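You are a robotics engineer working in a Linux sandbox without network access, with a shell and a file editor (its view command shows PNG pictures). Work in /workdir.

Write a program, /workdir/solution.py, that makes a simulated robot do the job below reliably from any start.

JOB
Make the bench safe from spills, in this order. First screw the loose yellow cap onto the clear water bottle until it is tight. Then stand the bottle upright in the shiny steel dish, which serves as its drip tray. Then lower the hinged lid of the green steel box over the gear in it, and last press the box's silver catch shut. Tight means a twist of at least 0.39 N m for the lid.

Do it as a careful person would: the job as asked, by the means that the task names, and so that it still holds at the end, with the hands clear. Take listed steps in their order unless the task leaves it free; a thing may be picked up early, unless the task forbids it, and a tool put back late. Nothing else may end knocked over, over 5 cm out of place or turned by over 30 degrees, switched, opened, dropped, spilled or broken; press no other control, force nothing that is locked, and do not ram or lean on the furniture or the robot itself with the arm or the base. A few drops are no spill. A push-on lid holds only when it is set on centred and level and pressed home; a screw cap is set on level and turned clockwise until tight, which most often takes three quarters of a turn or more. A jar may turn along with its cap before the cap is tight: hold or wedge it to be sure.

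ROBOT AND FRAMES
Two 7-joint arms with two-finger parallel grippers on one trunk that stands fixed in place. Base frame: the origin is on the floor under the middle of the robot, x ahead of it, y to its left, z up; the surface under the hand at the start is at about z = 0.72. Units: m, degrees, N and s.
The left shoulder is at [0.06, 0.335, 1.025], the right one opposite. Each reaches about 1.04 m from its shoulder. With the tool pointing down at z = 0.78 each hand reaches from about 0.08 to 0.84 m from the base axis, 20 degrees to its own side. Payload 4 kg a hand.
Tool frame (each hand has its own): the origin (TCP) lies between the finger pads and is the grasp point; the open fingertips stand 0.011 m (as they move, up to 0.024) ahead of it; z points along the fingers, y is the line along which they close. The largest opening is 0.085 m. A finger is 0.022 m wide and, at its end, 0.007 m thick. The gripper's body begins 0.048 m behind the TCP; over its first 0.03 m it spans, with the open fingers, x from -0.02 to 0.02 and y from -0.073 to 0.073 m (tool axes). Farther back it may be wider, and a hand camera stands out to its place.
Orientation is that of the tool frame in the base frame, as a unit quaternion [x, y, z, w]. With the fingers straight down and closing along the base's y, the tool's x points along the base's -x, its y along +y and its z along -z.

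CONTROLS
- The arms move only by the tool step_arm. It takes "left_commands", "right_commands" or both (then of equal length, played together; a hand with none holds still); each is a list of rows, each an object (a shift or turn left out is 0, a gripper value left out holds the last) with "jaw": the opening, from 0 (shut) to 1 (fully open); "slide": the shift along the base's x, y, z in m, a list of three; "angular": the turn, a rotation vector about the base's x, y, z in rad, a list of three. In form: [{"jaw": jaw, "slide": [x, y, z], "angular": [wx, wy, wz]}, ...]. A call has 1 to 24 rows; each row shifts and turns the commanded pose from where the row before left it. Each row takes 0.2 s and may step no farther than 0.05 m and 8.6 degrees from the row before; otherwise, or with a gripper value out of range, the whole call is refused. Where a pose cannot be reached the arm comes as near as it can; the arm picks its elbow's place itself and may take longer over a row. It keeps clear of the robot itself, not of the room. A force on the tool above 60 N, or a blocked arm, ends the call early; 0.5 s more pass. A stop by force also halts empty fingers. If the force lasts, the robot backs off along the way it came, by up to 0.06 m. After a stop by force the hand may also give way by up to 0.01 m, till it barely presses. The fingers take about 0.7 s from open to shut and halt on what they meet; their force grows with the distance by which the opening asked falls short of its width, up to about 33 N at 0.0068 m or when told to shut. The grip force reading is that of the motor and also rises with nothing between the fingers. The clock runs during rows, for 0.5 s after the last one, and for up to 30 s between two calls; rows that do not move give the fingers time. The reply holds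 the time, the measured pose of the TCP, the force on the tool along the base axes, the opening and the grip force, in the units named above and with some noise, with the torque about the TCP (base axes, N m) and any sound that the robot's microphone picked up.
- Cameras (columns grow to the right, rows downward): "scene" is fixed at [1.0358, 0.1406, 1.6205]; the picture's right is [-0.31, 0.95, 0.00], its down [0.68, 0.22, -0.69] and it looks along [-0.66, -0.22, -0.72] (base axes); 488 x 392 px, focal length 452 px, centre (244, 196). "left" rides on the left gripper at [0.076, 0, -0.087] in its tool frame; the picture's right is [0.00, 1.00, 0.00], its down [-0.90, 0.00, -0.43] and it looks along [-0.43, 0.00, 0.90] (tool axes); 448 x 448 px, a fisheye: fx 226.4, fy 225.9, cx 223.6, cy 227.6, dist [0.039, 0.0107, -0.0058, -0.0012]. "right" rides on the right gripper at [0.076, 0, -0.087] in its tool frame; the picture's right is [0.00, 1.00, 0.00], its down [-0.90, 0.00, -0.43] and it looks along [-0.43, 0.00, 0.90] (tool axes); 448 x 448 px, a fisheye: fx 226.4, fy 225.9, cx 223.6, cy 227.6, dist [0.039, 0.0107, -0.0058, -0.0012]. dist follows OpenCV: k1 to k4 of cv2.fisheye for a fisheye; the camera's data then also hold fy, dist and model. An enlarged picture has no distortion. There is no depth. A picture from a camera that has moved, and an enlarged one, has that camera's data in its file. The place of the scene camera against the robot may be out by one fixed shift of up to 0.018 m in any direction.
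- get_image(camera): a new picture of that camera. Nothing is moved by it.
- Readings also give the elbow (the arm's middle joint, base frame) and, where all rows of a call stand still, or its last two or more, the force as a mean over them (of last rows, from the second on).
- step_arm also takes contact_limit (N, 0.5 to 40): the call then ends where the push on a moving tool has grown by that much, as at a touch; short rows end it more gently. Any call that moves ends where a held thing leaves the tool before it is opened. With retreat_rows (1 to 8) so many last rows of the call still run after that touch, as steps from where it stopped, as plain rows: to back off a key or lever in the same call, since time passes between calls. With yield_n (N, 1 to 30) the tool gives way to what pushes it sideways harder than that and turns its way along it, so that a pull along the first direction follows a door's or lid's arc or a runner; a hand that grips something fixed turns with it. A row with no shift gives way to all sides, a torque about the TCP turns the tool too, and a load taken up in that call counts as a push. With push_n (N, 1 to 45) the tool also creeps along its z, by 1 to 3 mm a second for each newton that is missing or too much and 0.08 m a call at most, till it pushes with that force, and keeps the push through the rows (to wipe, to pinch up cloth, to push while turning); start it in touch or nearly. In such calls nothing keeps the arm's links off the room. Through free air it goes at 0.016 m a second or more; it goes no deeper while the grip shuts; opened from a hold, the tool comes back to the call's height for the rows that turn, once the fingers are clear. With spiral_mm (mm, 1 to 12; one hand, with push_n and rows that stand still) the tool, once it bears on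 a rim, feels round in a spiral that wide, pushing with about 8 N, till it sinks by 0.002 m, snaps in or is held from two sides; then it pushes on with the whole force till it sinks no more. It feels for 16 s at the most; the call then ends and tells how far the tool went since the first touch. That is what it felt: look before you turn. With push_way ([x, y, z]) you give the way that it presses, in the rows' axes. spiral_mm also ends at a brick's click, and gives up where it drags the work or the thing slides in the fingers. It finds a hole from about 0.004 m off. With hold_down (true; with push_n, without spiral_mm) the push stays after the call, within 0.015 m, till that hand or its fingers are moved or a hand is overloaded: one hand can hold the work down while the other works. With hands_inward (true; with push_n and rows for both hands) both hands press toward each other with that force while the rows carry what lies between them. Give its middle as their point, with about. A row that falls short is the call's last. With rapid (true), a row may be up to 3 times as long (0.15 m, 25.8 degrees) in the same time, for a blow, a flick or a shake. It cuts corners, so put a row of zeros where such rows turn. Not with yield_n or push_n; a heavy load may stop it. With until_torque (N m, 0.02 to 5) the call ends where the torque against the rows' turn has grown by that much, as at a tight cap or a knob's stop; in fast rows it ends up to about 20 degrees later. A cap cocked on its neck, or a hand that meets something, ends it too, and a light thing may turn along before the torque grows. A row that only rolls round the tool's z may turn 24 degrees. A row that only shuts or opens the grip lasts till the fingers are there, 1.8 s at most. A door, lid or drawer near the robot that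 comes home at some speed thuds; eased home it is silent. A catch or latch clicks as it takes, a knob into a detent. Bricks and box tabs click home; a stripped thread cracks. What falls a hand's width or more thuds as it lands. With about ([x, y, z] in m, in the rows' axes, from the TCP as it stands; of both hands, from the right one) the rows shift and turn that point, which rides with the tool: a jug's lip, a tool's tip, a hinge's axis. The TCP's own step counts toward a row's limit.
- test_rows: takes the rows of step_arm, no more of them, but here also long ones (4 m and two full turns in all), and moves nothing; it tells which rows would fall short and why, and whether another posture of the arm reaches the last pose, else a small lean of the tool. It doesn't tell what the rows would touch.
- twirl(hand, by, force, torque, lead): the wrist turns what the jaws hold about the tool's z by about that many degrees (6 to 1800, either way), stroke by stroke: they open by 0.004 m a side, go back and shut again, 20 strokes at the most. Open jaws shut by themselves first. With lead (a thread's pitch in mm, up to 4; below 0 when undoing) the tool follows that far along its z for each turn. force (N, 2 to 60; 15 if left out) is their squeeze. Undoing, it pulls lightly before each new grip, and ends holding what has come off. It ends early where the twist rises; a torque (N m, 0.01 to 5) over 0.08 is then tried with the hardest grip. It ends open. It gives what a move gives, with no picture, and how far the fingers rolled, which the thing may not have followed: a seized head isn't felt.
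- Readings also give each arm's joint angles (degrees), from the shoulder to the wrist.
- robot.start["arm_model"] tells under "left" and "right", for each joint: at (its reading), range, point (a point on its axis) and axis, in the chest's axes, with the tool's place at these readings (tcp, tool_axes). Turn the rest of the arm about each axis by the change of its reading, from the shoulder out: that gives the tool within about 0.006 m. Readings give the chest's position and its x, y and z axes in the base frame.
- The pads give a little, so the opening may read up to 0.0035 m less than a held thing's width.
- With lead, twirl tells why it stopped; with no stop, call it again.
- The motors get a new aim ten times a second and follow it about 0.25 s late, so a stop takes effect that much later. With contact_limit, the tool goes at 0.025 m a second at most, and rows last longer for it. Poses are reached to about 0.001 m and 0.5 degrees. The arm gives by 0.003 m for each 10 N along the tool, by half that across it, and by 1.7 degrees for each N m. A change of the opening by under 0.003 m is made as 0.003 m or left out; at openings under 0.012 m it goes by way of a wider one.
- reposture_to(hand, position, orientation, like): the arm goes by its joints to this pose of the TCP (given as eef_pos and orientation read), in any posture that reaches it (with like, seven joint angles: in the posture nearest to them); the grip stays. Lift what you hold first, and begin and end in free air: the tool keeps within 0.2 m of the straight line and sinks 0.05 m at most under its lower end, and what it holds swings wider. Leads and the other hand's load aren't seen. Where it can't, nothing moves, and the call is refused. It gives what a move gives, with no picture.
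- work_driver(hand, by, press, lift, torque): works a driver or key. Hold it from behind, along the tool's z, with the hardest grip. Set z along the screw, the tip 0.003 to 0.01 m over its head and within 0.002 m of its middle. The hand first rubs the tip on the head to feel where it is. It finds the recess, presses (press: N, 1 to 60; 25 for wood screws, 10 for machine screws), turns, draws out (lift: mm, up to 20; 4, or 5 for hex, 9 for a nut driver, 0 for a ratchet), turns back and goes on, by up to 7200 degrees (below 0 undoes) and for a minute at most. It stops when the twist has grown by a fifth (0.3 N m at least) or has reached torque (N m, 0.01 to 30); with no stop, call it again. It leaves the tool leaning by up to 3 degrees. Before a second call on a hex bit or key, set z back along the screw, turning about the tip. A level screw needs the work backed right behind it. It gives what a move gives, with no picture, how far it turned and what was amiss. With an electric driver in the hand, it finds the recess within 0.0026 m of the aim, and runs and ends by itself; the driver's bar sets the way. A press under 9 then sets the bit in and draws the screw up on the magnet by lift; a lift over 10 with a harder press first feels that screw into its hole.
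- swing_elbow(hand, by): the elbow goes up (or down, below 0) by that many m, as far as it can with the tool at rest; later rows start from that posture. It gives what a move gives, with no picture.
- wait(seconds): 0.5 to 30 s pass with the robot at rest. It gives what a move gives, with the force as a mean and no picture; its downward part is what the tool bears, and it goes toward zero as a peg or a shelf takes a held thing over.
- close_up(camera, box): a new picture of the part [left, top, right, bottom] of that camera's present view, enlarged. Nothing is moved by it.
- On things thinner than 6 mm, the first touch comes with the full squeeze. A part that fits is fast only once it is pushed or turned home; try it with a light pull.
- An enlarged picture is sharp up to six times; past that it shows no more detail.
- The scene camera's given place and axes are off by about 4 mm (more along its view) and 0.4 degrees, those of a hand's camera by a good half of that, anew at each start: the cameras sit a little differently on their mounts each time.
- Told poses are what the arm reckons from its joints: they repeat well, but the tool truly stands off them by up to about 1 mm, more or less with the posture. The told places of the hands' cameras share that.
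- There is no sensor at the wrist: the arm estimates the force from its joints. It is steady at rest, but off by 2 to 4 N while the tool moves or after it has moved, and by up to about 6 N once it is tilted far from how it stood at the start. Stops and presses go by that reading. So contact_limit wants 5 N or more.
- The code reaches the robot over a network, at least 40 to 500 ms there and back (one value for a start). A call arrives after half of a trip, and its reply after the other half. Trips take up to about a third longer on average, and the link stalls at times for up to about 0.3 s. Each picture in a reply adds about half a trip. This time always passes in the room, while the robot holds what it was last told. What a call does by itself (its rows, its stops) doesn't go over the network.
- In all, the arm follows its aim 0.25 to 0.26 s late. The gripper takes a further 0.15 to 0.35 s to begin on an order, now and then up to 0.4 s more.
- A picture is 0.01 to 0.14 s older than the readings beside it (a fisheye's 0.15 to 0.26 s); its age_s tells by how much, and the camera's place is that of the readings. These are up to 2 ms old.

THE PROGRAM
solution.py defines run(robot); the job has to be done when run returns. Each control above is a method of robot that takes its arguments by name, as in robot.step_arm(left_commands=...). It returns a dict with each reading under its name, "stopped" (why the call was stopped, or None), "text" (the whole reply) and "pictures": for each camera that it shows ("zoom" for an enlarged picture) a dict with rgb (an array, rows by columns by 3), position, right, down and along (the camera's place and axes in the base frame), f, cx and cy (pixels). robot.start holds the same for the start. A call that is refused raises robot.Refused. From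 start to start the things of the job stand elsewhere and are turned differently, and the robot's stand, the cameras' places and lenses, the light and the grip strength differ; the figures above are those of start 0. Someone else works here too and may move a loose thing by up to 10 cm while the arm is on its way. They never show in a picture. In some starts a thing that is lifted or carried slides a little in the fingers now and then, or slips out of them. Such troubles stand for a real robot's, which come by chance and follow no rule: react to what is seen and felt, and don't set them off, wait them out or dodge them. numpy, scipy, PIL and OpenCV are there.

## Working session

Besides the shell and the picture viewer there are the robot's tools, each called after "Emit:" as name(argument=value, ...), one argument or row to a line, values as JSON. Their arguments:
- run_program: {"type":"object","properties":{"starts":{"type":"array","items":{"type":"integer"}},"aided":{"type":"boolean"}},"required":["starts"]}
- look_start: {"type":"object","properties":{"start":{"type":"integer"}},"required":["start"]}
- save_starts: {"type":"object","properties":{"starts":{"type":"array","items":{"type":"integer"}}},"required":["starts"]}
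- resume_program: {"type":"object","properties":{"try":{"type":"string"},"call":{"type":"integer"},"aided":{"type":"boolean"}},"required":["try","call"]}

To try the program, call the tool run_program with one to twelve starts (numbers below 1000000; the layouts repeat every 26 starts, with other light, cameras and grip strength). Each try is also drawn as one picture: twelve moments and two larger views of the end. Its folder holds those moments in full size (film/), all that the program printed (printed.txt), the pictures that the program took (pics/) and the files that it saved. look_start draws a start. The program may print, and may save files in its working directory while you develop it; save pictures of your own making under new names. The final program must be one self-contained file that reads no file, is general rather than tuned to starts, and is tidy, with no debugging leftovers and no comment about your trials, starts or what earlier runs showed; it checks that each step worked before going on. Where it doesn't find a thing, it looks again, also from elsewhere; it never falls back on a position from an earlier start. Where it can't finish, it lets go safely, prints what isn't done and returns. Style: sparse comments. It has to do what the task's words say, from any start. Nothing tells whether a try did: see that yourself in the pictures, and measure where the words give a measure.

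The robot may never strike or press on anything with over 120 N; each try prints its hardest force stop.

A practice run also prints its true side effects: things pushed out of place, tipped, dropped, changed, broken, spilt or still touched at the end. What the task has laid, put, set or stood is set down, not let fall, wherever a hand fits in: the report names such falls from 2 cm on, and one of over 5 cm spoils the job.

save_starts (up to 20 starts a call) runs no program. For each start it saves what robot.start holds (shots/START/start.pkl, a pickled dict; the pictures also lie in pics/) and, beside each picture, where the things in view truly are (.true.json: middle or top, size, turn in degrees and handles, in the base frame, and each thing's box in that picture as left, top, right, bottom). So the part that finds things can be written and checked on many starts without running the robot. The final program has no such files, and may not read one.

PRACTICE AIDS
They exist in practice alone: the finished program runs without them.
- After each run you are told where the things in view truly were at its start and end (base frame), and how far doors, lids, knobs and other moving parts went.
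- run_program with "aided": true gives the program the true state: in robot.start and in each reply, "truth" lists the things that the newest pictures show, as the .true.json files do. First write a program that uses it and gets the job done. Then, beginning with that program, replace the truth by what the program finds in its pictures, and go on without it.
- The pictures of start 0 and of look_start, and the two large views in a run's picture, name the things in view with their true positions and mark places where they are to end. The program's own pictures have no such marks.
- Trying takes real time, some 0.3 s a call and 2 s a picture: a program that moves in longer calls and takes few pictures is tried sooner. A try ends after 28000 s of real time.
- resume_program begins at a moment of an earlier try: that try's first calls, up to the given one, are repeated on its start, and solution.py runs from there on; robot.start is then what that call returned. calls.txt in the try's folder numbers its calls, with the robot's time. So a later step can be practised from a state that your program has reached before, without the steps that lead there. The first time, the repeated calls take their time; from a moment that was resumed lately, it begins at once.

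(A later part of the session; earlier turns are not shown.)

```bash
cd /workdir && ls -la . dev runs && cat dev/base.py && cat dev/p1.py
```

```text
.:
total 56
drwxr-xr-x  7 agent agent  4096 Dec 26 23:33 .
drwxr-xr-x 22 root  root   4096 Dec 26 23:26 ..
drwxr-xr-x  2 agent agent  4096 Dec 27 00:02 dev
-rw-r--r--  1 agent agent   646 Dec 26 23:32 mont.py
drwxr-xr-x  2 agent agent  4096 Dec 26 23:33 pics
drwxr-xr-x 15 agent agent  4096 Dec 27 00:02 runs
drwxr-xr-x 42 agent agent  4096 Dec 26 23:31 shots
-rw-r--r--  1 agent agent   261 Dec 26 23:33 show.py
-rw-r--r--  1 agent agent 13522 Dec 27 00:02 solution.py
drwxr-xr-x  3 agent agent  4096 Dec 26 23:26 start0
-rw-r--r--  1 agent agent   676 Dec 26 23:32 tab.py

dev:
total 76
drwxr-xr-x 2 agent agent 4096 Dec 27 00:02 .
drwxr-xr-x 7 agent agent 4096 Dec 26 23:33 ..
-rw-r--r-- 1 agent agent 3948 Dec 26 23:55 base.py
-rw-r--r-- 1 agent agent 1212 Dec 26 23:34 e1.py
-rw-r--r-- 1 agent agent  952 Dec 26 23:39 e2.py
-rw-r--r-- 1 agent agent 1825 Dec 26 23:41 e3.py
-rw-r--r-- 1 agent agent  634 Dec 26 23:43 e4.py
-rw-r--r-- 1 agent agent  648 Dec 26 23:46 e5.py
-rw-r--r-- 1 agent agent  706 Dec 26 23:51 e6.py
-rw-r--r-- 1 agent agent 2388 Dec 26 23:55 e7.py
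-rw-r--r-- 1 agent agent 1120 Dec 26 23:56 e8.py
-rw-r--r-- 1 agent agent 2125 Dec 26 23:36 kin.py
-rw-r--r-- 1 agent agent  838 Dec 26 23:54 lidgeo.py
-rw-r--r-- 1 agent agent 1025 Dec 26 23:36 m1.py
-rw-r--r-- 1 agent agent 1650 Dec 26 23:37 m2.py
-rw-r--r-- 1 agent agent 9574 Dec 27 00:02 p1.py
-rw-r--r-- 1 agent agent 1136 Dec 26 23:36 util.py

runs:
total 60
drwxr-xr-x 15 agent agent 4096 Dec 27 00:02 .
drwxr-xr-x  7 agent agent 4096 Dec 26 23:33 ..
drwxr-xr-x  4 agent agent 4096 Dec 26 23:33 003_start0
drwxr-xr-x  4 agent agent 4096 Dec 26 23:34 004_start0
drwxr-xr-x  4 agent agent 4096 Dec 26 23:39 005_start0
drwxr-xr-x  4 agent agent 4096 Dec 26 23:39 006_start0
drwxr-xr-x  4 agent agent 4096 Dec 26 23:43 007_start0
drwxr-xr-x  4 agent agent 4096 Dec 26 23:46 008_start0
drwxr-xr-x  4 agent agent 4096 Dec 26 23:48 009_start0
drwxr-xr-x  4 agent agent 4096 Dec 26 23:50 010_start0
drwxr-xr-x  4 agent agent 4096 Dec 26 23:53 011_start0
drwxr-xr-x  4 agent agent 4096 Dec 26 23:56 012_start0
drwxr-xr-x  4 agent agent 4096 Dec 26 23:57 013_start0
drwxr-xr-x  4 agent agent 4096 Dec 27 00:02 014_start1
drwxr-xr-x  4 agent agent 4096 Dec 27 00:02 014_start8
import numpy as np, cv2, pickle, json
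from scipy.spatial.transform import Rotation as Rot
DOWN=Rot.from_quat([0,1,0,0])
def frame(z,x):
    z=np.array(z,float);z/=np.linalg.norm(z);x=np.array(x,float);x-=z*(x@z);x/=np.linalg.norm(x)
    return Rot.from_matrix(np.c_[x,np.cross(z,x),z])
class B:
    def __init__(s,robot): s.r=robot; s.last=robot.start; s.n=0
    def pose(s,h): return np.array(s.last[h+'_eef_pos']),Rot.from_quat(s.last[h+'_orientation'])
    def call(s,name,**k):
        o=getattr(s.r,name)(**k)
        if 'left_eef_pos' in o: s.last=o
        return o
    def rows(s,h,p,R=None,step=0.04,ang=8,jaw=None):
        p0,R0=s.pose(h); R=R0 if R is None else R
        d=np.array(p)-p0; w=(R*R0.inv()).as_rotvec()
        n=int(max(1,np.ceil(np.linalg.norm(d)/step),np.ceil(np.degrees(np.linalg.norm(w))/ang)))
        r={'slide':(d/n).tolist(),'angular':(w/n).tolist()}
        if jaw is not None: r['jaw']=jaw
        return [r]*n
    def move(s,h,p,R=None,step=0.04,ang=8,jaw=None,**k):
        rows=s.rows(h,p,R,step,ang,jaw)
        for i in range(0,len(rows),24):
            o=s.call('step_arm',**{h+'_commands':rows[i:i+24]},**k)
            if o['stopped']: print('STOP',o['stopped']); break
        q,Q=s.pose(h)
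        print('move',h,np.round(p,4),'err',np.round((q-p)*1000,1),None if R is None else round(np.degrees((Q*R.inv()).magnitude()),1),'F',o[h+'_ft_force'],'j',o[h+'_joint angles'],'t',o['t'])
        return o
    def jaw(s,h,w,n=1):
        o=s.call('step_arm',**{h+'_commands':[{'jaw':float(w)}]*n}); print('jaw',h,o[h+'_width'],o[h+'_finger_force'],o['stopped']); return o
    def pic(s,c): return s.call('get_image',camera=c)['pictures'][c]
    def zoom(s,c,box): return s.call('close_up',camera=c,box=[int(b) for b in box])['pictures']['zoom']
def project(c,P):
    P=np.asarray(P,float)-c['position']
    x,y,z=P@c['right'],P@c['down'],P@c['along']
    if c.get('model')=='fisheye':
        r=np.hypot(x,y)+1e-12; t=np.arctan2(r,z); k=c['dist']
        d=t*(1+k[0]*t**2+k[1]*t**4+k[2]*t**6+k[3]*t**8)/r
        return np.stack([c['cx']+c['f']*x*d,c['cy']+c['fy']*y*d],-1)
    return np.stack([c['cx']+c['f']*x/z,c['cy']+c.get('fy',c['f'])*y/z],-1)
def zoom_at(b,cam,pic,P,half):
    u,v=project(pic,P); H,W=pic['rgb'].shape[:2]; u=np.clip(u,half,W-half); v=np.clip(v,half,H-half); return b.zoom(cam,[u-half,v-half,u+half,v+half])
def truth(o): return {t['name']:t for t in o['truth']} if isinstance(o['truth'],list) else o['truth']
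def side(yaw,pitch): return Rot.from_euler('z',yaw,degrees=True)*Rot.from_euler('y',pitch-90,degrees=True)*DOWN
def down(yaw): return side(yaw,90)
def extra(o):
    skip=('t:','left_','right_','chest','left joints','right joints')
    return [l for l in o['text'].split('\n') if not l.startswith(skip)]
def tr(b,*names):
    o=b.call('get_image',camera='scene'); T=truth(o)
    for n in names: print('   TRUE',T.get(n))
    return T
def hold_yaw(p,pitch=30,want=0.5):
    sh=np.array([0.06,-0.335]); d=np.array(p[:2])-sh; L=0.31*np.cos(np.radians(pitch)); D=np.linalg.norm(d)
    c=np.clip((D*D+L*L-want**2)/(2*D*L),-0.3,np.cos(np.radians(35)))
    return np.degrees(np.arctan2(d[1],d[0])+np.arccos(c))
def path(b,h,poses,jaw=None,step=0.04,ang=8,**k):
    p0,R0=b.pose(h); rows=[]
    for p,R in poses:
        d=np.array(p)-p0; w=(R*R0.inv()).as_rotvec()
        n=int(max(1,np.ceil(np.linalg.norm(d)/step),np.ceil(np.degrees(np.linalg.norm(w))/ang)))
        r={'slide':(d/n).tolist(),'angular':(w/n).tolist()}
        if jaw is not None: r['jaw']=jaw
        rows+=[r]*n; p0,R0=np.array(p),R
    for i in range(0,len(rows),24):
        o=b.call('step_arm',**{h+'_commands':rows[i:i+24]},**k)
        if extra(o): print('  EXTRA',extra(o))
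        if o['stopped']: break
    q,Q=b.pose(h)
    print('path',h,np.round(p0,4),'err',np.round((q-p0)*1000,1),round(np.degrees((Q*R0.inv()).magnitude()),1),'F',o[h+'_ft_force'],'j',o[h+'_joint angles'],'t',o['t'])
    return o
LOG=[]
def look(b,cam,tag,at=None,half=None):
    o=b.call('get_image',camera=cam); p=o['pictures'][cam]; T=truth(o); b.T.update(T)
    LOG.append(dict(tag=tag,cam=cam,pic=p,truth=dict(b.T),fresh=list(T),pose=(o[cam+'_eef_pos'],o[cam+'_orientation']) if cam!='scene' else None,t=o['t']))
    if at is not None:
        P=at() if callable(at) else at
        z=zoom_at(b,cam,p,P,half)
        LOG.append(dict(LOG[-1],tag=tag+'_zoom',pic=z))
    return p
def lid_pose(piv,th,w=0.022,s=0.014):
    p=np.radians(np.interp(th,[0,15,45,105],[35,35,42,80])); al=np.radians(10)
    t=np.radians(th); e=np.array([-np.cos(t),0,np.sin(t)]); n=np.array([np.sin(t),0,np.cos(t)])
    z=np.array([np.cos(p)*np.sin(al),-np.cos(p)*np.cos(al),-np.sin(p)])
    y=-(n-z*(n@z)); y/=np.linalg.norm(y); x=np.cross(y,z)
    C=piv+0.175*e+[0,0.084,0]
    cx=np.interp(th,[0,10,60,105],[-0.0045,-0.0045,0,0.0])
    return C-cx*x-w/2*y-(0.0225-s)*z,Rot.from_matrix(np.c_[x,y,z])
def cpose(c,a,z,u=0.018,w=-0.011):
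    t=np.radians(a); U=np.array([np.sin(t),-np.cos(t),0]); W=np.array([np.cos(t),np.sin(t),0])
    return np.array([c[0],c[1],z])+u*U+w*W,down(90+a)
def segd(p,a,c):
    d=c-a; t=np.clip((p-a)@d/(d@d+1e-9),0,1); return np.linalg.norm(p-a-t*d)
def flat(R):
    z=R.apply([0,0,1]); h=np.array([z[0],z[1],0]); return h/np.linalg.norm(h)
def run(robot):
    try: job(robot)
    finally: pickle.dump(LOG,open('log.pkl','wb'))
def job(robot):
    b=B(robot); b.T=truth(robot.start)
    C=lambda n:np.array(b.T[n]['centre'])
    def mv(h,*a,**k):
        o=b.move(h,*a,**k)
        if extra(o): print('  EXTRA',extra(o))
        return o
    def state(tag):
        print('STATE',tag,b.last['t'],{n:(b.T[n]['centre'],b.T[n]['tilt'],b.T[n]['yaw']) for n in ['water bottle','lid','steel parts dish','green steel battery box'] if n in b.T})
    mv('right',[0.50,-0.38,1.12],side(0,75)); look(b,'right','surveyA')
    mv('left',[0.52,0.10,1.12],side(0,75)); look(b,'left','surveyC')
    mv('left',[0.48,0.25,1.12],side(0,80))
    mv('right',[0.58,-0.12,1.12],side(0,70)); look(b,'right','surveyB',lambda:C('water bottle')*[1,1,0]+[0,0,0.92],40)
    state('survey')
    bot=C('water bottle'); R=side(hold_yaw(bot),30); h=flat(R); g=np.array([bot[0],bot[1],0.835])
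    o=b.call('reposture_to',hand='right',position=(g-0.11*h+[0,0,0.2]).tolist(),orientation=R.as_quat().tolist(),like=[-45,58,-25,100,-45,50,-42]); print('repost',o['t'],o['right_joint angles'],extra(o))
    mv('left',[0.52,0.12,1.12],side(0,75))
    ring=lambda:C('water bottle')*[1,1,0]+[0,0,0.92]
    for k in range(3):
        look(b,'right','pre1',ring,40); look(b,'left','watch',ring,38); state('pre1')
        bot=C('water bottle'); R=side(hold_yaw(bot),30); h=flat(R); g=np.array([bot[0],bot[1],0.835])
        mv('right',g-0.11*h+[0,0,0.2],R)
        mv('right',g-0.11*h+[0,0,0.04],R)
        look(b,'right','pre2',ring,40); state('pre2')
        if np.linalg.norm(C('water bottle')-bot)<0.004: break
        mv('right',g-0.11*h+[0,0,0.2],R)
    mv('right',g,R,step=0.02); o=b.jaw('right',0); look(b,'right','held'); state('held')
    cap=C('lid')[:2]; dish=C('steel parts dish')[:2]; box=C('green steel battery box')[:2]; best=None
    for x in np.arange(box[0]-0.12,0.7,0.01):
        for y in np.arange(-0.3,0.1,0.01):
            p=np.array([x,y])
            if np.linalg.norm(p-[0.06,0.335])>0.63 or np.linalg.norm(p-cap)<0.13 or np.linalg.norm(p-dish)<0.125 or y>box[1]-0.2 or (x>box[0]+0.06 and y>box[1]-0.3): continue
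            hi=segd(dish,bot[:2],p)<0.117 or segd(cap,bot[:2],p)<0.06
            c=np.linalg.norm(p-bot[:2])+0.1*hi
            if best is None or c<best[0]: best=c,p,hi
    print('spot',best)
    if best[0]>0.012:
        up=0.056 if best[2] else 0.012
        mv('right',g+[0,0,up],R,step=0.008)
        w=np.array([*best[1],0.835]); R=side(hold_yaw(w),30)
        o=mv('right',w+[0,0,up],R,step=0.015,ang=3); look(b,'right','carried'); state('carried')
        if o['stopped']: return
        mv('right',w+[0,0,0.012],R,step=0.008)
        mv('right',w-[0,0,0.003],R,step=0.002,contact_limit=5)
    look(b,'left','set'); state('set')
    bot=C('water bottle')
    for yaw in [180,0]:
        mv('left',[bot[0],bot[1],1.0],down(yaw)); look(b,'left','ring%d'%yaw,ring,38)
    for k in range(3):
        cap=C('lid'); d=cap-bot; yaw=(np.degrees(np.arctan2(-d[1],-d[0]))+90)%360-90
        cands=[0,45,90,135,180,225]
        def clear(y):
            x=down(y).apply([1,0,0]); return min(np.linalg.norm((cap+0.09*x-bot)[:2]),0.17)-abs(y)*1e-5
        yaw=max(cands,key=clear)
        mv('left',[cap[0],cap[1],1.0],down(yaw),jaw=0.6); look(b,'left','cap1',lambda:C('lid'),38)
        cap=C('lid'); mv('left',[cap[0],cap[1],1.0],down(yaw))
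        mv('left',[cap[0],cap[1],0.79],down(yaw)); look(b,'left','cap2',lambda:C('lid'),40); state('cap2')
        if np.linalg.norm(C('lid')-cap)<0.003: break
    mv('left',[cap[0],cap[1],0.752],down(yaw))
    o=mv('left',[cap[0],cap[1],0.735],down(yaw),step=0.002,contact_limit=6); zt=b.pose('left')[0][2]; print('TOUCH',zt)
    mv('left',[cap[0],cap[1],zt+0.004],down(yaw))
    b.jaw('left',0); look(b,'left','capheld',lambda:C('lid'),42); state('capheld')
    o=mv('left',[cap[0],cap[1],1.0],down(yaw),step=0.025)
    if not o['stopped']: o=mv('left',[bot[0],bot[1],1.0],down(0),step=0.02)
    look(b,'left','over',lambda:(C('lid')+ring())/2+[0,0,0.01],60); state('over')
    if o['stopped']: b.call('wait',seconds=2); look(b,'left','lost'); look(b,'scene','lost'); state('lost'); return
    for k in range(2):
        p=b.pose('left')[0]+(C('water bottle')-C('lid'))*[1,1,0]; p[2]=0.975
        mv('left',p,down(0),step=0.01); look(b,'left','near',lambda:(C('lid')+ring())/2,50); state('near')
    p=b.pose('left')[0]; p[2]=0.935
    o=mv('left',p,down(0),step=0.002,contact_limit=6); look(b,'left','seat',lambda:C('lid'),45); state('seat')
    if C('lid')[2]>0.937:
        o=b.call('step_arm',left_commands=[{}]*3,push_n=8,spiral_mm=5); print(extra(o)); look(b,'left','seat',lambda:C('lid'),45); state('seat')
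    b.jaw('left',0.55); look(b,'left','rest',lambda:C('lid'),45); state('rest')
    c=C('lid'); mv('left',c+[0,0,0.0195],down(0))
    for k in range(3):
        o=b.call('twirl',hand='left',by=540,force=20,torque=0.6,lead=3); print('TWIRL',o['t'],extra(o),o['stopped'],o['left_eef_pos'],o['left_joint angles'])
        if 'rose' in o['text']: break
    look(b,'left','tight',lambda:C('lid'),45); state('tight')
    p,R=b.pose('left'); mv('left',[p[0],p[1],1.0],jaw=1.0); look(b,'left','tight2',lambda:C('lid'),38)
    mv('left',[0.54,0.10,1.12],side(0,75)); look(b,'left','dishL1')
    p,R=b.pose('right'); mv('right',p+[0,0,0.06],step=0.012)
    for k in range(3):
        d=C('steel parts dish'); d[2]=p[2]+0.06; R=side(hold_yaw(d),30); h=flat(R)
        o=mv('right',d-0.1*h,R,step=0.025,ang=4); look(b,'right','dish1'); look(b,'left','dishL2'); state('dish1')
        if o['stopped']: return
        d=C('steel parts dish'); d[2]=p[2]+0.06
        o=mv('right',d,R,step=0.02,ang=4); look(b,'right','dish2'); state('dish2')
        if o['stopped']: return
        if np.linalg.norm((C('steel parts dish')-d)[:2])<0.005: break
    mv('right',d-[0,0,0.033],R,step=0.008)
    o=mv('right',d-[0,0,0.065],R,step=0.002,contact_limit=6); print('DISHTOUCH',b.pose('right')[0][2]-p[2])
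    mv('right',b.pose('right')[0]-[0,0,0.001],R); look(b,'right','dish3'); state('dish3')
    b.jaw('right',1)
    mv('right',b.pose('right')[0]-0.10*h+[0,0,0.04],R,step=0.02); look(b,'right','placed',lambda:C('lid'),40)
    mv('right',b.pose('right')[0]+[0,0,0.15],R); look(b,'right','placed2'); look(b,'left','placedL'); state('placed')
    def boxviews(tag):
        for yaw in [180,0]:
            box=C('green steel battery box')+[0.006,0,0]
            mv('left',[box[0],box[1],1.0]-0.076*down(yaw).apply([1,0,0]),down(yaw),jaw=0.5); look(b,'left',tag+str(yaw))
    mv('left',[0.48,0.25,1.12],side(0,80)); look(b,'left','box0')
    boxviews('boxopen'); state('box')
    piv=np.array(b.T['battery box lid']['pivot'])
    p,R=lid_pose(piv,105); z=R.apply([0,0,1]); y=R.apply([0,1,0])
    mv('left',b.pose('left')[0]+[0,0,0.03])
    mv('left',p-0.06*z+0.01*y,R,jaw=0.5)
    o=b.call('swing_elbow',hand='left',by=-0.1); print('swing',o['left_joint angles'],o['left_elbow'],extra(o))
    look(b,'left','tab')
    mv('left',p+0.01*y,R,step=0.01); b.jaw('left',0.022/0.085)
    for ths,st in [(np.arange(105,20,-3),0.01),(np.r_[np.arange(18,5,-1.5),np.arange(5,-1.1,-1)],0.005)]:
        path(b,'left',[lid_pose(piv,t) for t in ths],step=st); look(b,'left','arc'); print('LID',ths[-1],b.T['battery box lid']['now'])
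    b.jaw('left',0.5)
    p,R=b.pose('left'); mv('left',p+[-0.03,0,0],step=0.01); mv('left',p+[-0.03,0,0.1])
    boxviews('boxshut'); state('shut')
    c=np.array(b.T['battery box catch']['pivot'])
    mv('left',[c[0],c[1],0.88],down(90),jaw=0); look(b,'left','catch0',c,40)
    mv('left',[c[0]+0.018,c[1]-0.035,0.828],down(90))
    mv('left',[c[0]+0.018,c[1]-0.035,0.805],down(90),step=0.002,contact_limit=6); zl=b.pose('left')[0][2]; print('LIDTOUCH',zl)
    mv('left',[c[0]+0.018,c[1]-0.035,0.85],down(90))
    p,R=cpose(c,0,zl+0.0012,w=-0.02); mv('left',p+[0,0,0.03],R); mv('left',p,R,step=0.01)
    path(b,'left',[cpose(c,a,zl+0.0012) for a in range(0,97,4)],step=0.003,contact_limit=8)
    p,R=b.pose('left'); mv('left',p+[0,-0.008,0]); mv('left',p+[0,-0.008,0.06])
    mv('left',[c[0],c[1],0.88],down(180)); look(b,'left','catch1',c,40); print('CATCH',b.T['battery box catch']['now']); state('end')
    mv('left',[c[0],c[1],1.05],down(180))
```

```bash
cd /workdir && cat dev/util.py && cat dev/kin.py && cat show.py mont.py && nproc && free -g && python3 -c "import cv2,scipy,numpy;print(cv2.__version__,scipy.__version__,numpy.__version__)"
```

```text
import json,cv2,numpy as np,sys
sys.path.insert(0,'/workdir/dev'); sys.path.insert(0,'/workdir')
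from base import *
from mont import mont
def load(f):
    c=json.load(open(f[:-4]+'.json'))
    c={k:(np.array(v) if isinstance(v,list) else v) for k,v in c.items()}
    c['rgb']=cv2.imread(f)[...,::-1].copy(); return c
def ray(c,uv):
    uv=np.asarray(uv,float); x=(uv[...,0]-c['cx'])/c['f']; y=(uv[...,1]-c['cy'])/c.get('fy',c['f'])
    if c.get('model')=='fisheye':
        d=np.hypot(x,y)+1e-12; t=d.copy(); k=c['dist']
        for _ in range(8): t=d/(1+k[0]*t**2+k[1]*t**4+k[2]*t**6+k[3]*t**8)
        x,y,z=x/d*np.sin(t),y/d*np.sin(t),np.cos(t)
    else: z=np.ones_like(x)
    v=x[...,None]*c['right']+y[...,None]*c['down']+z[...,None]*c['along']
    return v/np.linalg.norm(v,axis=-1,keepdims=True)
def hit(c,uv,ax,val):
    v=ray(c,uv); return c['position']+v*((val-c['position'][ax])/v[...,ax])[...,None]
def ortho(c,o,a,b,na,nb):
    g=np.array(o)+np.arange(na)[None,:,None]*np.array(a)+np.arange(nb)[:,None,None]*np.array(b)
    uv=project(c,g).astype(np.float32); return cv2.remap(c['rgb'],uv[...,0],uv[...,1],cv2.INTER_CUBIC)
from util import *
import pickle
st=pickle.load(open('/workdir/shots/0/start.pkl','rb'))
def rodr(a,t):
    K=np.array([[0,-a[2],a[1]],[a[2],0,-a[0]],[-a[1],a[0],0]]); return np.eye(3)+np.sin(t)*K+(1-np.cos(t))*K@K
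class Arm:
    def __init__(s,h):
        m=st['arm_model'][h]; s.at=np.radians(m['at']); s.rg=np.radians(m['range']); s.pt=np.array(m['point']); s.ax=np.array(m['axis']); s.ax/=np.linalg.norm(s.ax,axis=1)[:,None]
        s.tcp=np.array(m['tcp']); s.R=np.array(m['tool_axes']).T; s.c=np.array(st['chest position'])
    def fk(s,q):
        R=np.eye(3);t=np.zeros(3);P=[];A=[]
        for i in range(7):
            P.append(R@s.pt[i]+t+s.c);A.append(R@s.ax[i])
            Ri=rodr(s.ax[i],q[i]-s.at[i]); t=t+R@(s.pt[i]-Ri@s.pt[i]); R=R@Ri
        return R@s.tcp+t+s.c,R@s.R,np.array(P),np.array(A)
    def ik(s,p,R,q,it=60):
        q=q.copy(); mid=s.rg.mean(1); half=(s.rg[:,1]-s.rg[:,0])/2
        for k in range(it):
            x,Q,P,A=s.fk(q); e=np.r_[p-x,0.3*Rot.from_matrix(R@Q.T).as_rotvec()]
            J=np.r_[np.cross(A,x-P).T,0.3*A.T]; Ji=J.T@np.linalg.inv(J@J.T+1e-4*np.eye(6))
            g=-((q-mid)/half)**5*0.3
            d=Ji@e+((np.eye(7)-Ji@J)@g if k<it-8 else 0); d*=min(1,0.3/(np.abs(d).max()+1e-9))
            q=np.clip(q+d,s.rg[:,0],s.rg[:,1])
        x,Q,P,A=s.fk(q)
        return q,np.linalg.norm(p-x)+0.3*Rot.from_matrix(R@Q.T).magnitude(),P
def side(yaw,pitch): return Rot.from_euler('z',yaw,degrees=True)*Rot.from_euler('y',pitch-90,degrees=True)*DOWN
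if __name__=='__main__':
    A=Arm('right')
    x,Q,P,_=A.fk(np.radians([-23.4, 39.9, -53.9, 120.6, 122.3, 44.6, 61.6])); print(x,Rot.from_matrix(Q@side(0,40).as_matrix().T).magnitude())
    q0=np.radians([-23.4, 39.9, -53.9, 120.6, 122.3, 44.6, 61.6])
    for pitch in [20,35]:
      for pos in [(0.366,-0.247),(0.41,-0.06),(0.47,-0.43),(0.56,-0.15),(0.68,-0.015),(0.68,-0.33),(0.83,-0.19)]:
        for yaw in [0,30,60,90,110]:
            q,e,P=A.ik(np.array([*pos,0.83]),side(yaw,pitch).as_matrix(),q0)
            print(pitch,pos,yaw,np.round(np.degrees(q)),round(e,3),'elbow',np.round(P[3],2),'wrist',np.round(P[5],2))
import sys,glob,cv2,numpy as np
from mont import mont
out=sys.argv[1]; cols=int(sys.argv[2]); ims=[]
for f in sys.argv[3:]:
    im=cv2.imread(f)[...,::-1].copy(); cv2.putText(im,f.split('/')[-1][:-4],(5,15),0,0.5,(255,0,0),1); ims.append(im)
mont(ims,cols,out)
import sys,pickle,numpy as np,cv2
def mont(ims,cols,out):
    h=max(i.shape[0] for i in ims);w=max(i.shape[1] for i in ims)
    rows=(len(ims)+cols-1)//cols
    M=np.zeros((rows*h,cols*w,3),np.uint8)
    for k,i in enumerate(ims):
        M[k//cols*h:k//cols*h+i.shape[0],k%cols*w:k%cols*w+i.shape[1]]=i
    cv2.imwrite(out,M[...,::-1])
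if __name__=='__main__':
    cam=sys.argv[1]; a,b=int(sys.argv[2]),int(sys.argv[3])
    ims=[]
    for s in range(a,b):
        im=pickle.load(open(f'shots/{s}/start.pkl','rb'))['pictures'][cam]['rgb'].copy()
        cv2.putText(im,str(s),(5,25),0,0.9,(255,0,0),2); ims.append(im)
    mont(ims,4,sys.argv[4])
2
               total        used        free      shared  buff/cache   available
Mem:               3           0           3           0           0           3
Swap:              0           0           0
4.12.0 1.16.1 2.3.5
```

```bash
cd /workdir && sed -i "s/pose=(o\[cam+'_eef_pos'\],o\[cam+'_orientation'\]) if cam!='scene' else None,t=o\['t'\])/pose=(b.last[cam+'_eef_pos'],b.last[cam+'_orientation']) if cam!='scene' else None,t=b.last['t'])/" dev/p1.py && sed -i "s/mv('right',\[0.50,-0.38,1.12\],side(0,75))/mv('right',[0.50,-0.38,1.12],side(-10,75))/" dev/p1.py && cat dev/base.py dev/p1.py > solution.py && cat runs/014_start1/printed.txt | tail -20; df -h /workdir
```

```text
move right [ 0.5  -0.38  1.12] err [ 0.5 -0.7 -0.3] 0.2 F [-0.6, 0.8, 0.6] j [-54.6, 14.0, -59.4, 85.9, 13.2, 72.2, 174.9] t 3.0
Traceback (most recent call last):
  File "solution.py", line 97, in run
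    try: job(robot)
         ~~~^^^^^^^
  File "solution.py", line 108, in job
    mv('right',[0.50,-0.38,1.12],side(0,75)); look(b,'right','surveyA')
                                              ~~~~^^^^^^^^^^^^^^^^^^^^^
  File "solution.py", line 75, in look
    LOG.append(dict(tag=tag,cam=cam,pic=p,truth=dict(b.T),fresh=list(T),pose=(o[cam+'_eef_pos'],o[cam+'_orientation']) if cam!='scene' else None,t=o['t']))
                                                                              ~^^^^^^^^^^^^^^^^
KeyError: 'right_eef_pos'
Filesystem      Size  Used Avail Use% Mounted on
/dev/vda        252G  1.7G   80G   2% /
```

Emit:
run_program(
  starts=[1,8],
  aided=true,
)

```text
start 1: the program ran to its end; ended at 199 s after 138 calls; force stops 0; side effects: none; picture: runs/015_start1/film.png
truly, at the start (base frame, m): water bottle middle [0.669, -0.168, 0.826], turned 180.0 degrees; steel parts dish middle [0.59, -0.397, 0.741], turned 8.0 degrees; battery box lid middle [0.596, 0.201, 0.87], turned to 105.0 degrees (shut 0.0, open 105.0); battery box catch middle [0.403, 0.196, 0.799], turned to 90.0 degrees (shut 0.0, open 90.0); green steel battery box middle [0.484, 0.2, 0.757], turned -90.0 degrees; black dual charger middle [0.488, 0.25, 0.739], turned -90.0 degrees; power bank middle [0.492, 0.14, 0.731], turned -90.0 degrees
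truly, at the end (base frame, m): water bottle middle [0.594, -0.394, 0.84], turned 174.0 degrees; steel parts dish middle [0.59, -0.397, 0.741], turned 8.0 degrees; battery box lid middle [0.596, 0.201, 0.87], turned to 105.0 degrees (shut 0.0, open 105.0); battery box catch middle [0.403, 0.196, 0.799], turned to 90.0 degrees (shut 0.0, open 90.0); dual charger right socket middle [0.459, 0.236, 0.737], slid to -0.0 (shut 0.0, open 0.0); dual charger current roller middle [0.502, 0.212, 0.754], turned to -0.0 degrees (shut 0.0, open 360.0); green steel battery box middle [0.484, 0.2, 0.757], turned -90.0 degrees; black dual charger middle [0.488, 0.25, 0.739], turned -90.0 degrees; power bank middle [0.492, 0.14, 0.731], turned -90.0 degrees; sponge middle [0.635, 0.3, 0.736]; blue flight battery middle [0.651, 0.178, 0.733], turned 3.0 degrees; green flight battery middle [0.651, 0.112, 0.733], turned -2.0 degrees; lid middle [0.541, 0.013, 0.726], turned -46.0 degrees; mug middle [0.635, 0.41, 0.767], turned 30.0 degrees; orange flight battery middle [0.651, 0.048, 0.733], turned 1.0 degrees; hex key middle [0.65, -0.53, 0.722], turned 0.0 degrees
truly, parts that move: battery box lid turns from 0 (shut) to 105 (open) degrees: 105 at the start, 105 to 105 on the way, 105 at the end; battery box catch turns from 0 (shut) to 90 (open) degrees: 90 at the start, 90 to 90 on the way, 90 at the end; dual charger store key slides from 0 (shut) to 2 (open) mm: -0 at the start, -0 to -0 on the way, -0 at the end; dual charger start key slides from 0 (shut) to 2 (open) mm: -0 at the start, -0 to -0 on the way, -0 at the end; dual charger current roller turns from 0 (shut) to 360 (open) degrees: -0 at the start, -0 to -0 on the way, -0 at the end; dual charger right socket slides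 from 0 (shut) to 0 (open) mm: -0 at the start, -0 to -0 on the way, -0 at the end; dual charger left socket slides from 0 (shut) to 0 (open) mm: -0 at the start, -0 to -0 on the way, -0 at the end; battery checker socket slides from 0 (shut) to 0 (open) mm: -0 at the start, -0 to -0 on the way, -0 at the end
0.9183] err [ 56.1  35.3 -31.5] 34.1 F [-1.6, -1.1, 1.8] j [58.8, 84.2, 122.5, 115.1, -73.7, 116.9, -175.3] t 189.2
  EXTRA ['left hand out of reach, approached as far as the arm can: row 1 (row 1: joint 6, 7 at its end (1 is at the shoulder); short by 0.014 m and 7.0 degrees)']
move left [0.383  0.182  0.8883] err [55.6 35.6 -1.5] 34.1 F [-1.0, -1.3, 1.7] j [58.9, 84.2, 122.5, 115.2, -73.5, 116.9, -175.2] t 189.9
  EXTRA ['left hand out of reach, approached as far as the arm can: row 1 (row 1: joint 6, 7 at its end (1 is at the shoulder); short by 0.008 m and 5.0 degrees)']
  EXTRA ['left hand out of reach, approached as far as the arm can: row 21 (row 21: joint 6, 7 at its end (1 is at the shoulder); short by 0.002 m and 4.0 degrees)']
  EXTRA ['left hand out of reach, approached as far as the arm can: row 1 (row 1: joint 6, 7 at its end (1 is at the shoulder); short by 0.002 m and 4.0 degrees)']
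path left [0.4221 0.1909 0.8883] err [-8.1 36.  -3.1] 123.8 F [-0.6, -1.0, 2.3] j [59.1, 83.9, 124.3, 120.6, -70.6, 117.1, -175.6] t 195.4
move left [0.414  0.2189 0.8852] err [-0.6  5.9  0. ] None F [-0.7, 0.7, 0.8] j [59.4, 84.0, 124.4, 120.6, -70.7, 117.1, -175.9] t 196.2
  EXTRA ['left hand out of reach, approached as far as the arm can: row 1 (row 1: joint 6, 7 at its end (1 is at the shoulder); short by 0.006 m and 0.0 degrees)']
move left [0.414  0.2189 0.9452] err [ -1.7   6.2 -40. ] None F [-0.9, -0.8, -0.1] j [59.6, 81.4, 126.0, 119.5, -68.4, 117.3, -175.3] t 197.0
  EXTRA ['left hand out of reach, approached as far as the arm can: row 1 (row 1: joint 6, 7 at its end (1 is at the shoulder); short by 0.011 m and 0.0 degrees)']
move left [0.403 0.2   0.88 ] err [ 9.  26.2 25.3] 118.0 F [-0.7, -1.3, 0.8] j [59.3, 81.2, 125.8, 119.6, -68.3, 117.3, -175.3] t 197.7
  EXTRA ['left hand out of reach, approached as far as the arm can: row 1 (row 1: joint 6, 7 at its end (1 is at the shoulder); short by 0.003 m and 8.0 degrees)']
CATCH 90.0
STATE end 197.7 {'water bottle': ([0.594, -0.394, 0.84], 0, 174.0), 'lid': ([0.541, 0.013, 0.726], 180, -46.0), 'steel parts dish': ([0.59, -0.397, 0.741], 0, 8.0), 'green steel battery box': ([0.484, 0.2, 0.757], 0, -90.0)}
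move left [0.403 0.2   1.05 ] err [   7.5   26.2 -144.7] 117.5 F [-0.8, -0.9, 0.2] j [59.4, 81.2, 126.0, 119.8, -68.1, 117.3, -175.6] t 198.6
  EXTRA ['left hand out of reach, approached as far as the arm can: row 1 (row 1: joint 6, 7 at its end (1 is at the shoulder); short by 0.009 m and 8.0 degrees)']

start 8: the program ran to its end; ended at 222 s after 131 calls; force stops 0; side effects: none; picture: runs/015_start8/film.png
truly, at the start (base frame, m): water bottle middle [0.419, -0.081, 0.826], turned -63.0 degrees; steel parts dish middle [0.736, -0.2, 0.741], turned -115.0 degrees; battery box lid middle [0.596, 0.251, 0.87], turned to 105.0 degrees (shut 0.0, open 105.0); battery box catch middle [0.403, 0.246, 0.799], turned to 90.0 degrees (shut 0.0, open 90.0); lid middle [0.47, 0.0, 0.726], turned -90.0 degrees; green steel battery box middle [0.484, 0.25, 0.757], turned -90.0 degrees; black dual charger middle [0.488, 0.3, 0.739], turned -90.0 degrees; power bank middle [0.492, 0.19, 0.731], turned -90.0 degrees
truly, at the end (base frame, m): water bottle middle [0.737, -0.2, 0.84], turned -137.0 degrees; steel parts dish middle [0.736, -0.2, 0.741], turned -115.0 degrees; battery box lid middle [0.596, 0.251, 0.87], turned to 105.0 degrees (shut 0.0, open 105.0); battery box catch middle [0.403, 0.246, 0.799], turned to 90.0 degrees (shut 0.0, open 90.0); lid middle [0.737, -0.2, 0.944], turned 102.0 degrees; dual charger right socket middle [0.459, 0.286, 0.737], slid to -0.0 (shut 0.0, open 0.0); dual charger left socket middle [0.459, 0.314, 0.737], slid to -0.0 (shut 0.0, open 0.0); dual charger current roller middle [0.502, 0.262, 0.754], turned to -0.0 degrees (shut 0.0, open 360.0); green steel battery box middle [0.484, 0.25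, 0.757], turned -90.0 degrees; black dual charger middle [0.488, 0.3, 0.739], turned -90.0 degrees; power bank middle [0.492, 0.19, 0.731], turned -90.0 degrees; blue flight battery middle [0.651, 0.228, 0.733], turned 3.0 degrees; sponge middle [0.635, 0.35, 0.736]; green flight battery middle [0.651, 0.162, 0.733], turned -2.0 degrees; mug middle [0.635, 0.46, 0.767], turned 30.0 degrees; orange flight battery middle [0.651, 0.098, 0.733], turned 1.0 degrees
truly, parts that move: battery box lid turns from 0 (shut) to 105 (open) degrees: 105 at the start, 105 to 105 on the way, 105 at the end; battery box catch turns from 0 (shut) to 90 (open) degrees: 90 at the start, 90 to 90 on the way, 90 at the end; dual charger start key slides from 0 (shut) to 2 (open) mm: -0 at the start, -0 to -0 on the way, -0 at the end; dual charger current roller turns from 0 (shut) to 360 (open) degrees: -0 at the start, -0 to -0 on the way, -0 at the end; dual charger store key slides from 0 (shut) to 2 (open) mm: -0 at the start, -0 to -0 on the way, -0 at the end; dual charger power inlet slides from 0 (shut) to 0 (open) mm: -0 at the start, -0 to -0 on the way, -0 at the end; dual charger right socket slides from 0 (shut) to 0 (open) mm: -0 at the start, -0 to -0 on the way, -0 at the end; dual charger left socket slides from 0 (shut) to 0 (open) mm: -0 at the start, -0 to -0 on the way, -0 at the end
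32  0.9133] err [ 13.   32.3 -32.2] 21.9 F [2.2, -1.4, 0.8] j [48.5, 77.2, 123.7, 138.4, -71.9, 116.8, -175.3] t 214.9
  EXTRA ['left hand out of reach, approached as far as the arm can: row 1 (row 1: joint 6, 7 at its end (1 is at the shoulder); short by 0.015 m and 7.0 degrees)']
move left [0.383  0.232  0.8833] err [11.8 32.5 -2.2] 21.5 F [2.3, -1.3, 0.4] j [48.5, 77.5, 123.9, 138.0, -71.5, 117.1, -175.5] t 215.8
  EXTRA ['left hand out of reach, approached as far as the arm can: row 1 (row 1: joint 6, 7 at its end (1 is at the shoulder); short by 0.009 m and 5.0 degrees)']
  EXTRA ['left hand out of reach, approached as far as the arm can: row 1 (row 1: joint 6, 7 at its end (1 is at the shoulder); short by 0.003 m and 2.0 degrees)']
  EXTRA ['left hand out of reach, approached as far as the arm can: row 1 (row 1: joint 6, 7 at its end (1 is at the shoulder); short by 0.002 m and 4.0 degrees)']
path left [0.4221 0.2409 0.8833] err [-28.2  23.8  -2.1] 100.6 F [2.0, -2.3, 0.6] j [48.9, 77.6, 124.4, 138.3, -71.4, 116.8, -175.5] t 217.8
move left [0.3939 0.2567 0.8812] err [-1.5  6.2  0. ] None F [1.8, -1.9, 0.6] j [49.3, 77.6, 124.7, 138.5, -71.1, 116.8, -175.6] t 218.8
  EXTRA ['left hand out of reach, approached as far as the arm can: row 1 (row 1: joint 6, 7 at its end (1 is at the shoulder); short by 0.006 m and 0.0 degrees)']
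move left [0.3939 0.2567 0.9412] err [ -1.3   6.4 -50.8] None F [0.6, -1.5, -1.6] j [49.6, 76.5, 125.7, 137.6, -69.9, 116.8, -176.1] t 219.7
  EXTRA ['left hand out of reach, approached as far as the arm can: row 1 (row 1: joint 6, 7 at its end (1 is at the shoulder); short by 0.021 m and 0.0 degrees)']
move left [0.403 0.25  0.88 ] err [-11.5  13.3  10. ] 94.6 F [1.6, -1.6, -0.4] j [48.8, 76.6, 125.8, 137.7, -69.6, 117.6, -175.4] t 220.6
  EXTRA ['left hand out of reach, approached as far as the arm can: row 1 (row 1: joint 6, 7 at its end (1 is at the shoulder); short by 0.002 m and 8.0 degrees)']
CATCH 90.0
STATE end 220.6 {'water bottle': ([0.737, -0.2, 0.84], 0, -137.0), 'lid': ([0.737, -0.2, 0.944], 0, 102.0), 'steel parts dish': ([0.736, -0.2, 0.741], 0, -115.0), 'green steel battery box': ([0.484, 0.25, 0.757], 0, -90.0)}
move left [0.403 0.25  1.05 ] err [ -12.4   14.3 -159.5] 94.2 F [1.5, -1.9, 0.0] j [48.8, 76.6, 126.0, 138.0, -69.4, 117.4, -175.6] t 222.2
  EXTRA ['left hand out of reach, approached as far as the arm can: row 1 (row 1: joint 6, 7 at its end (1 is at the shoulder); short by 0.013 m and 8.0 degrees)']
```

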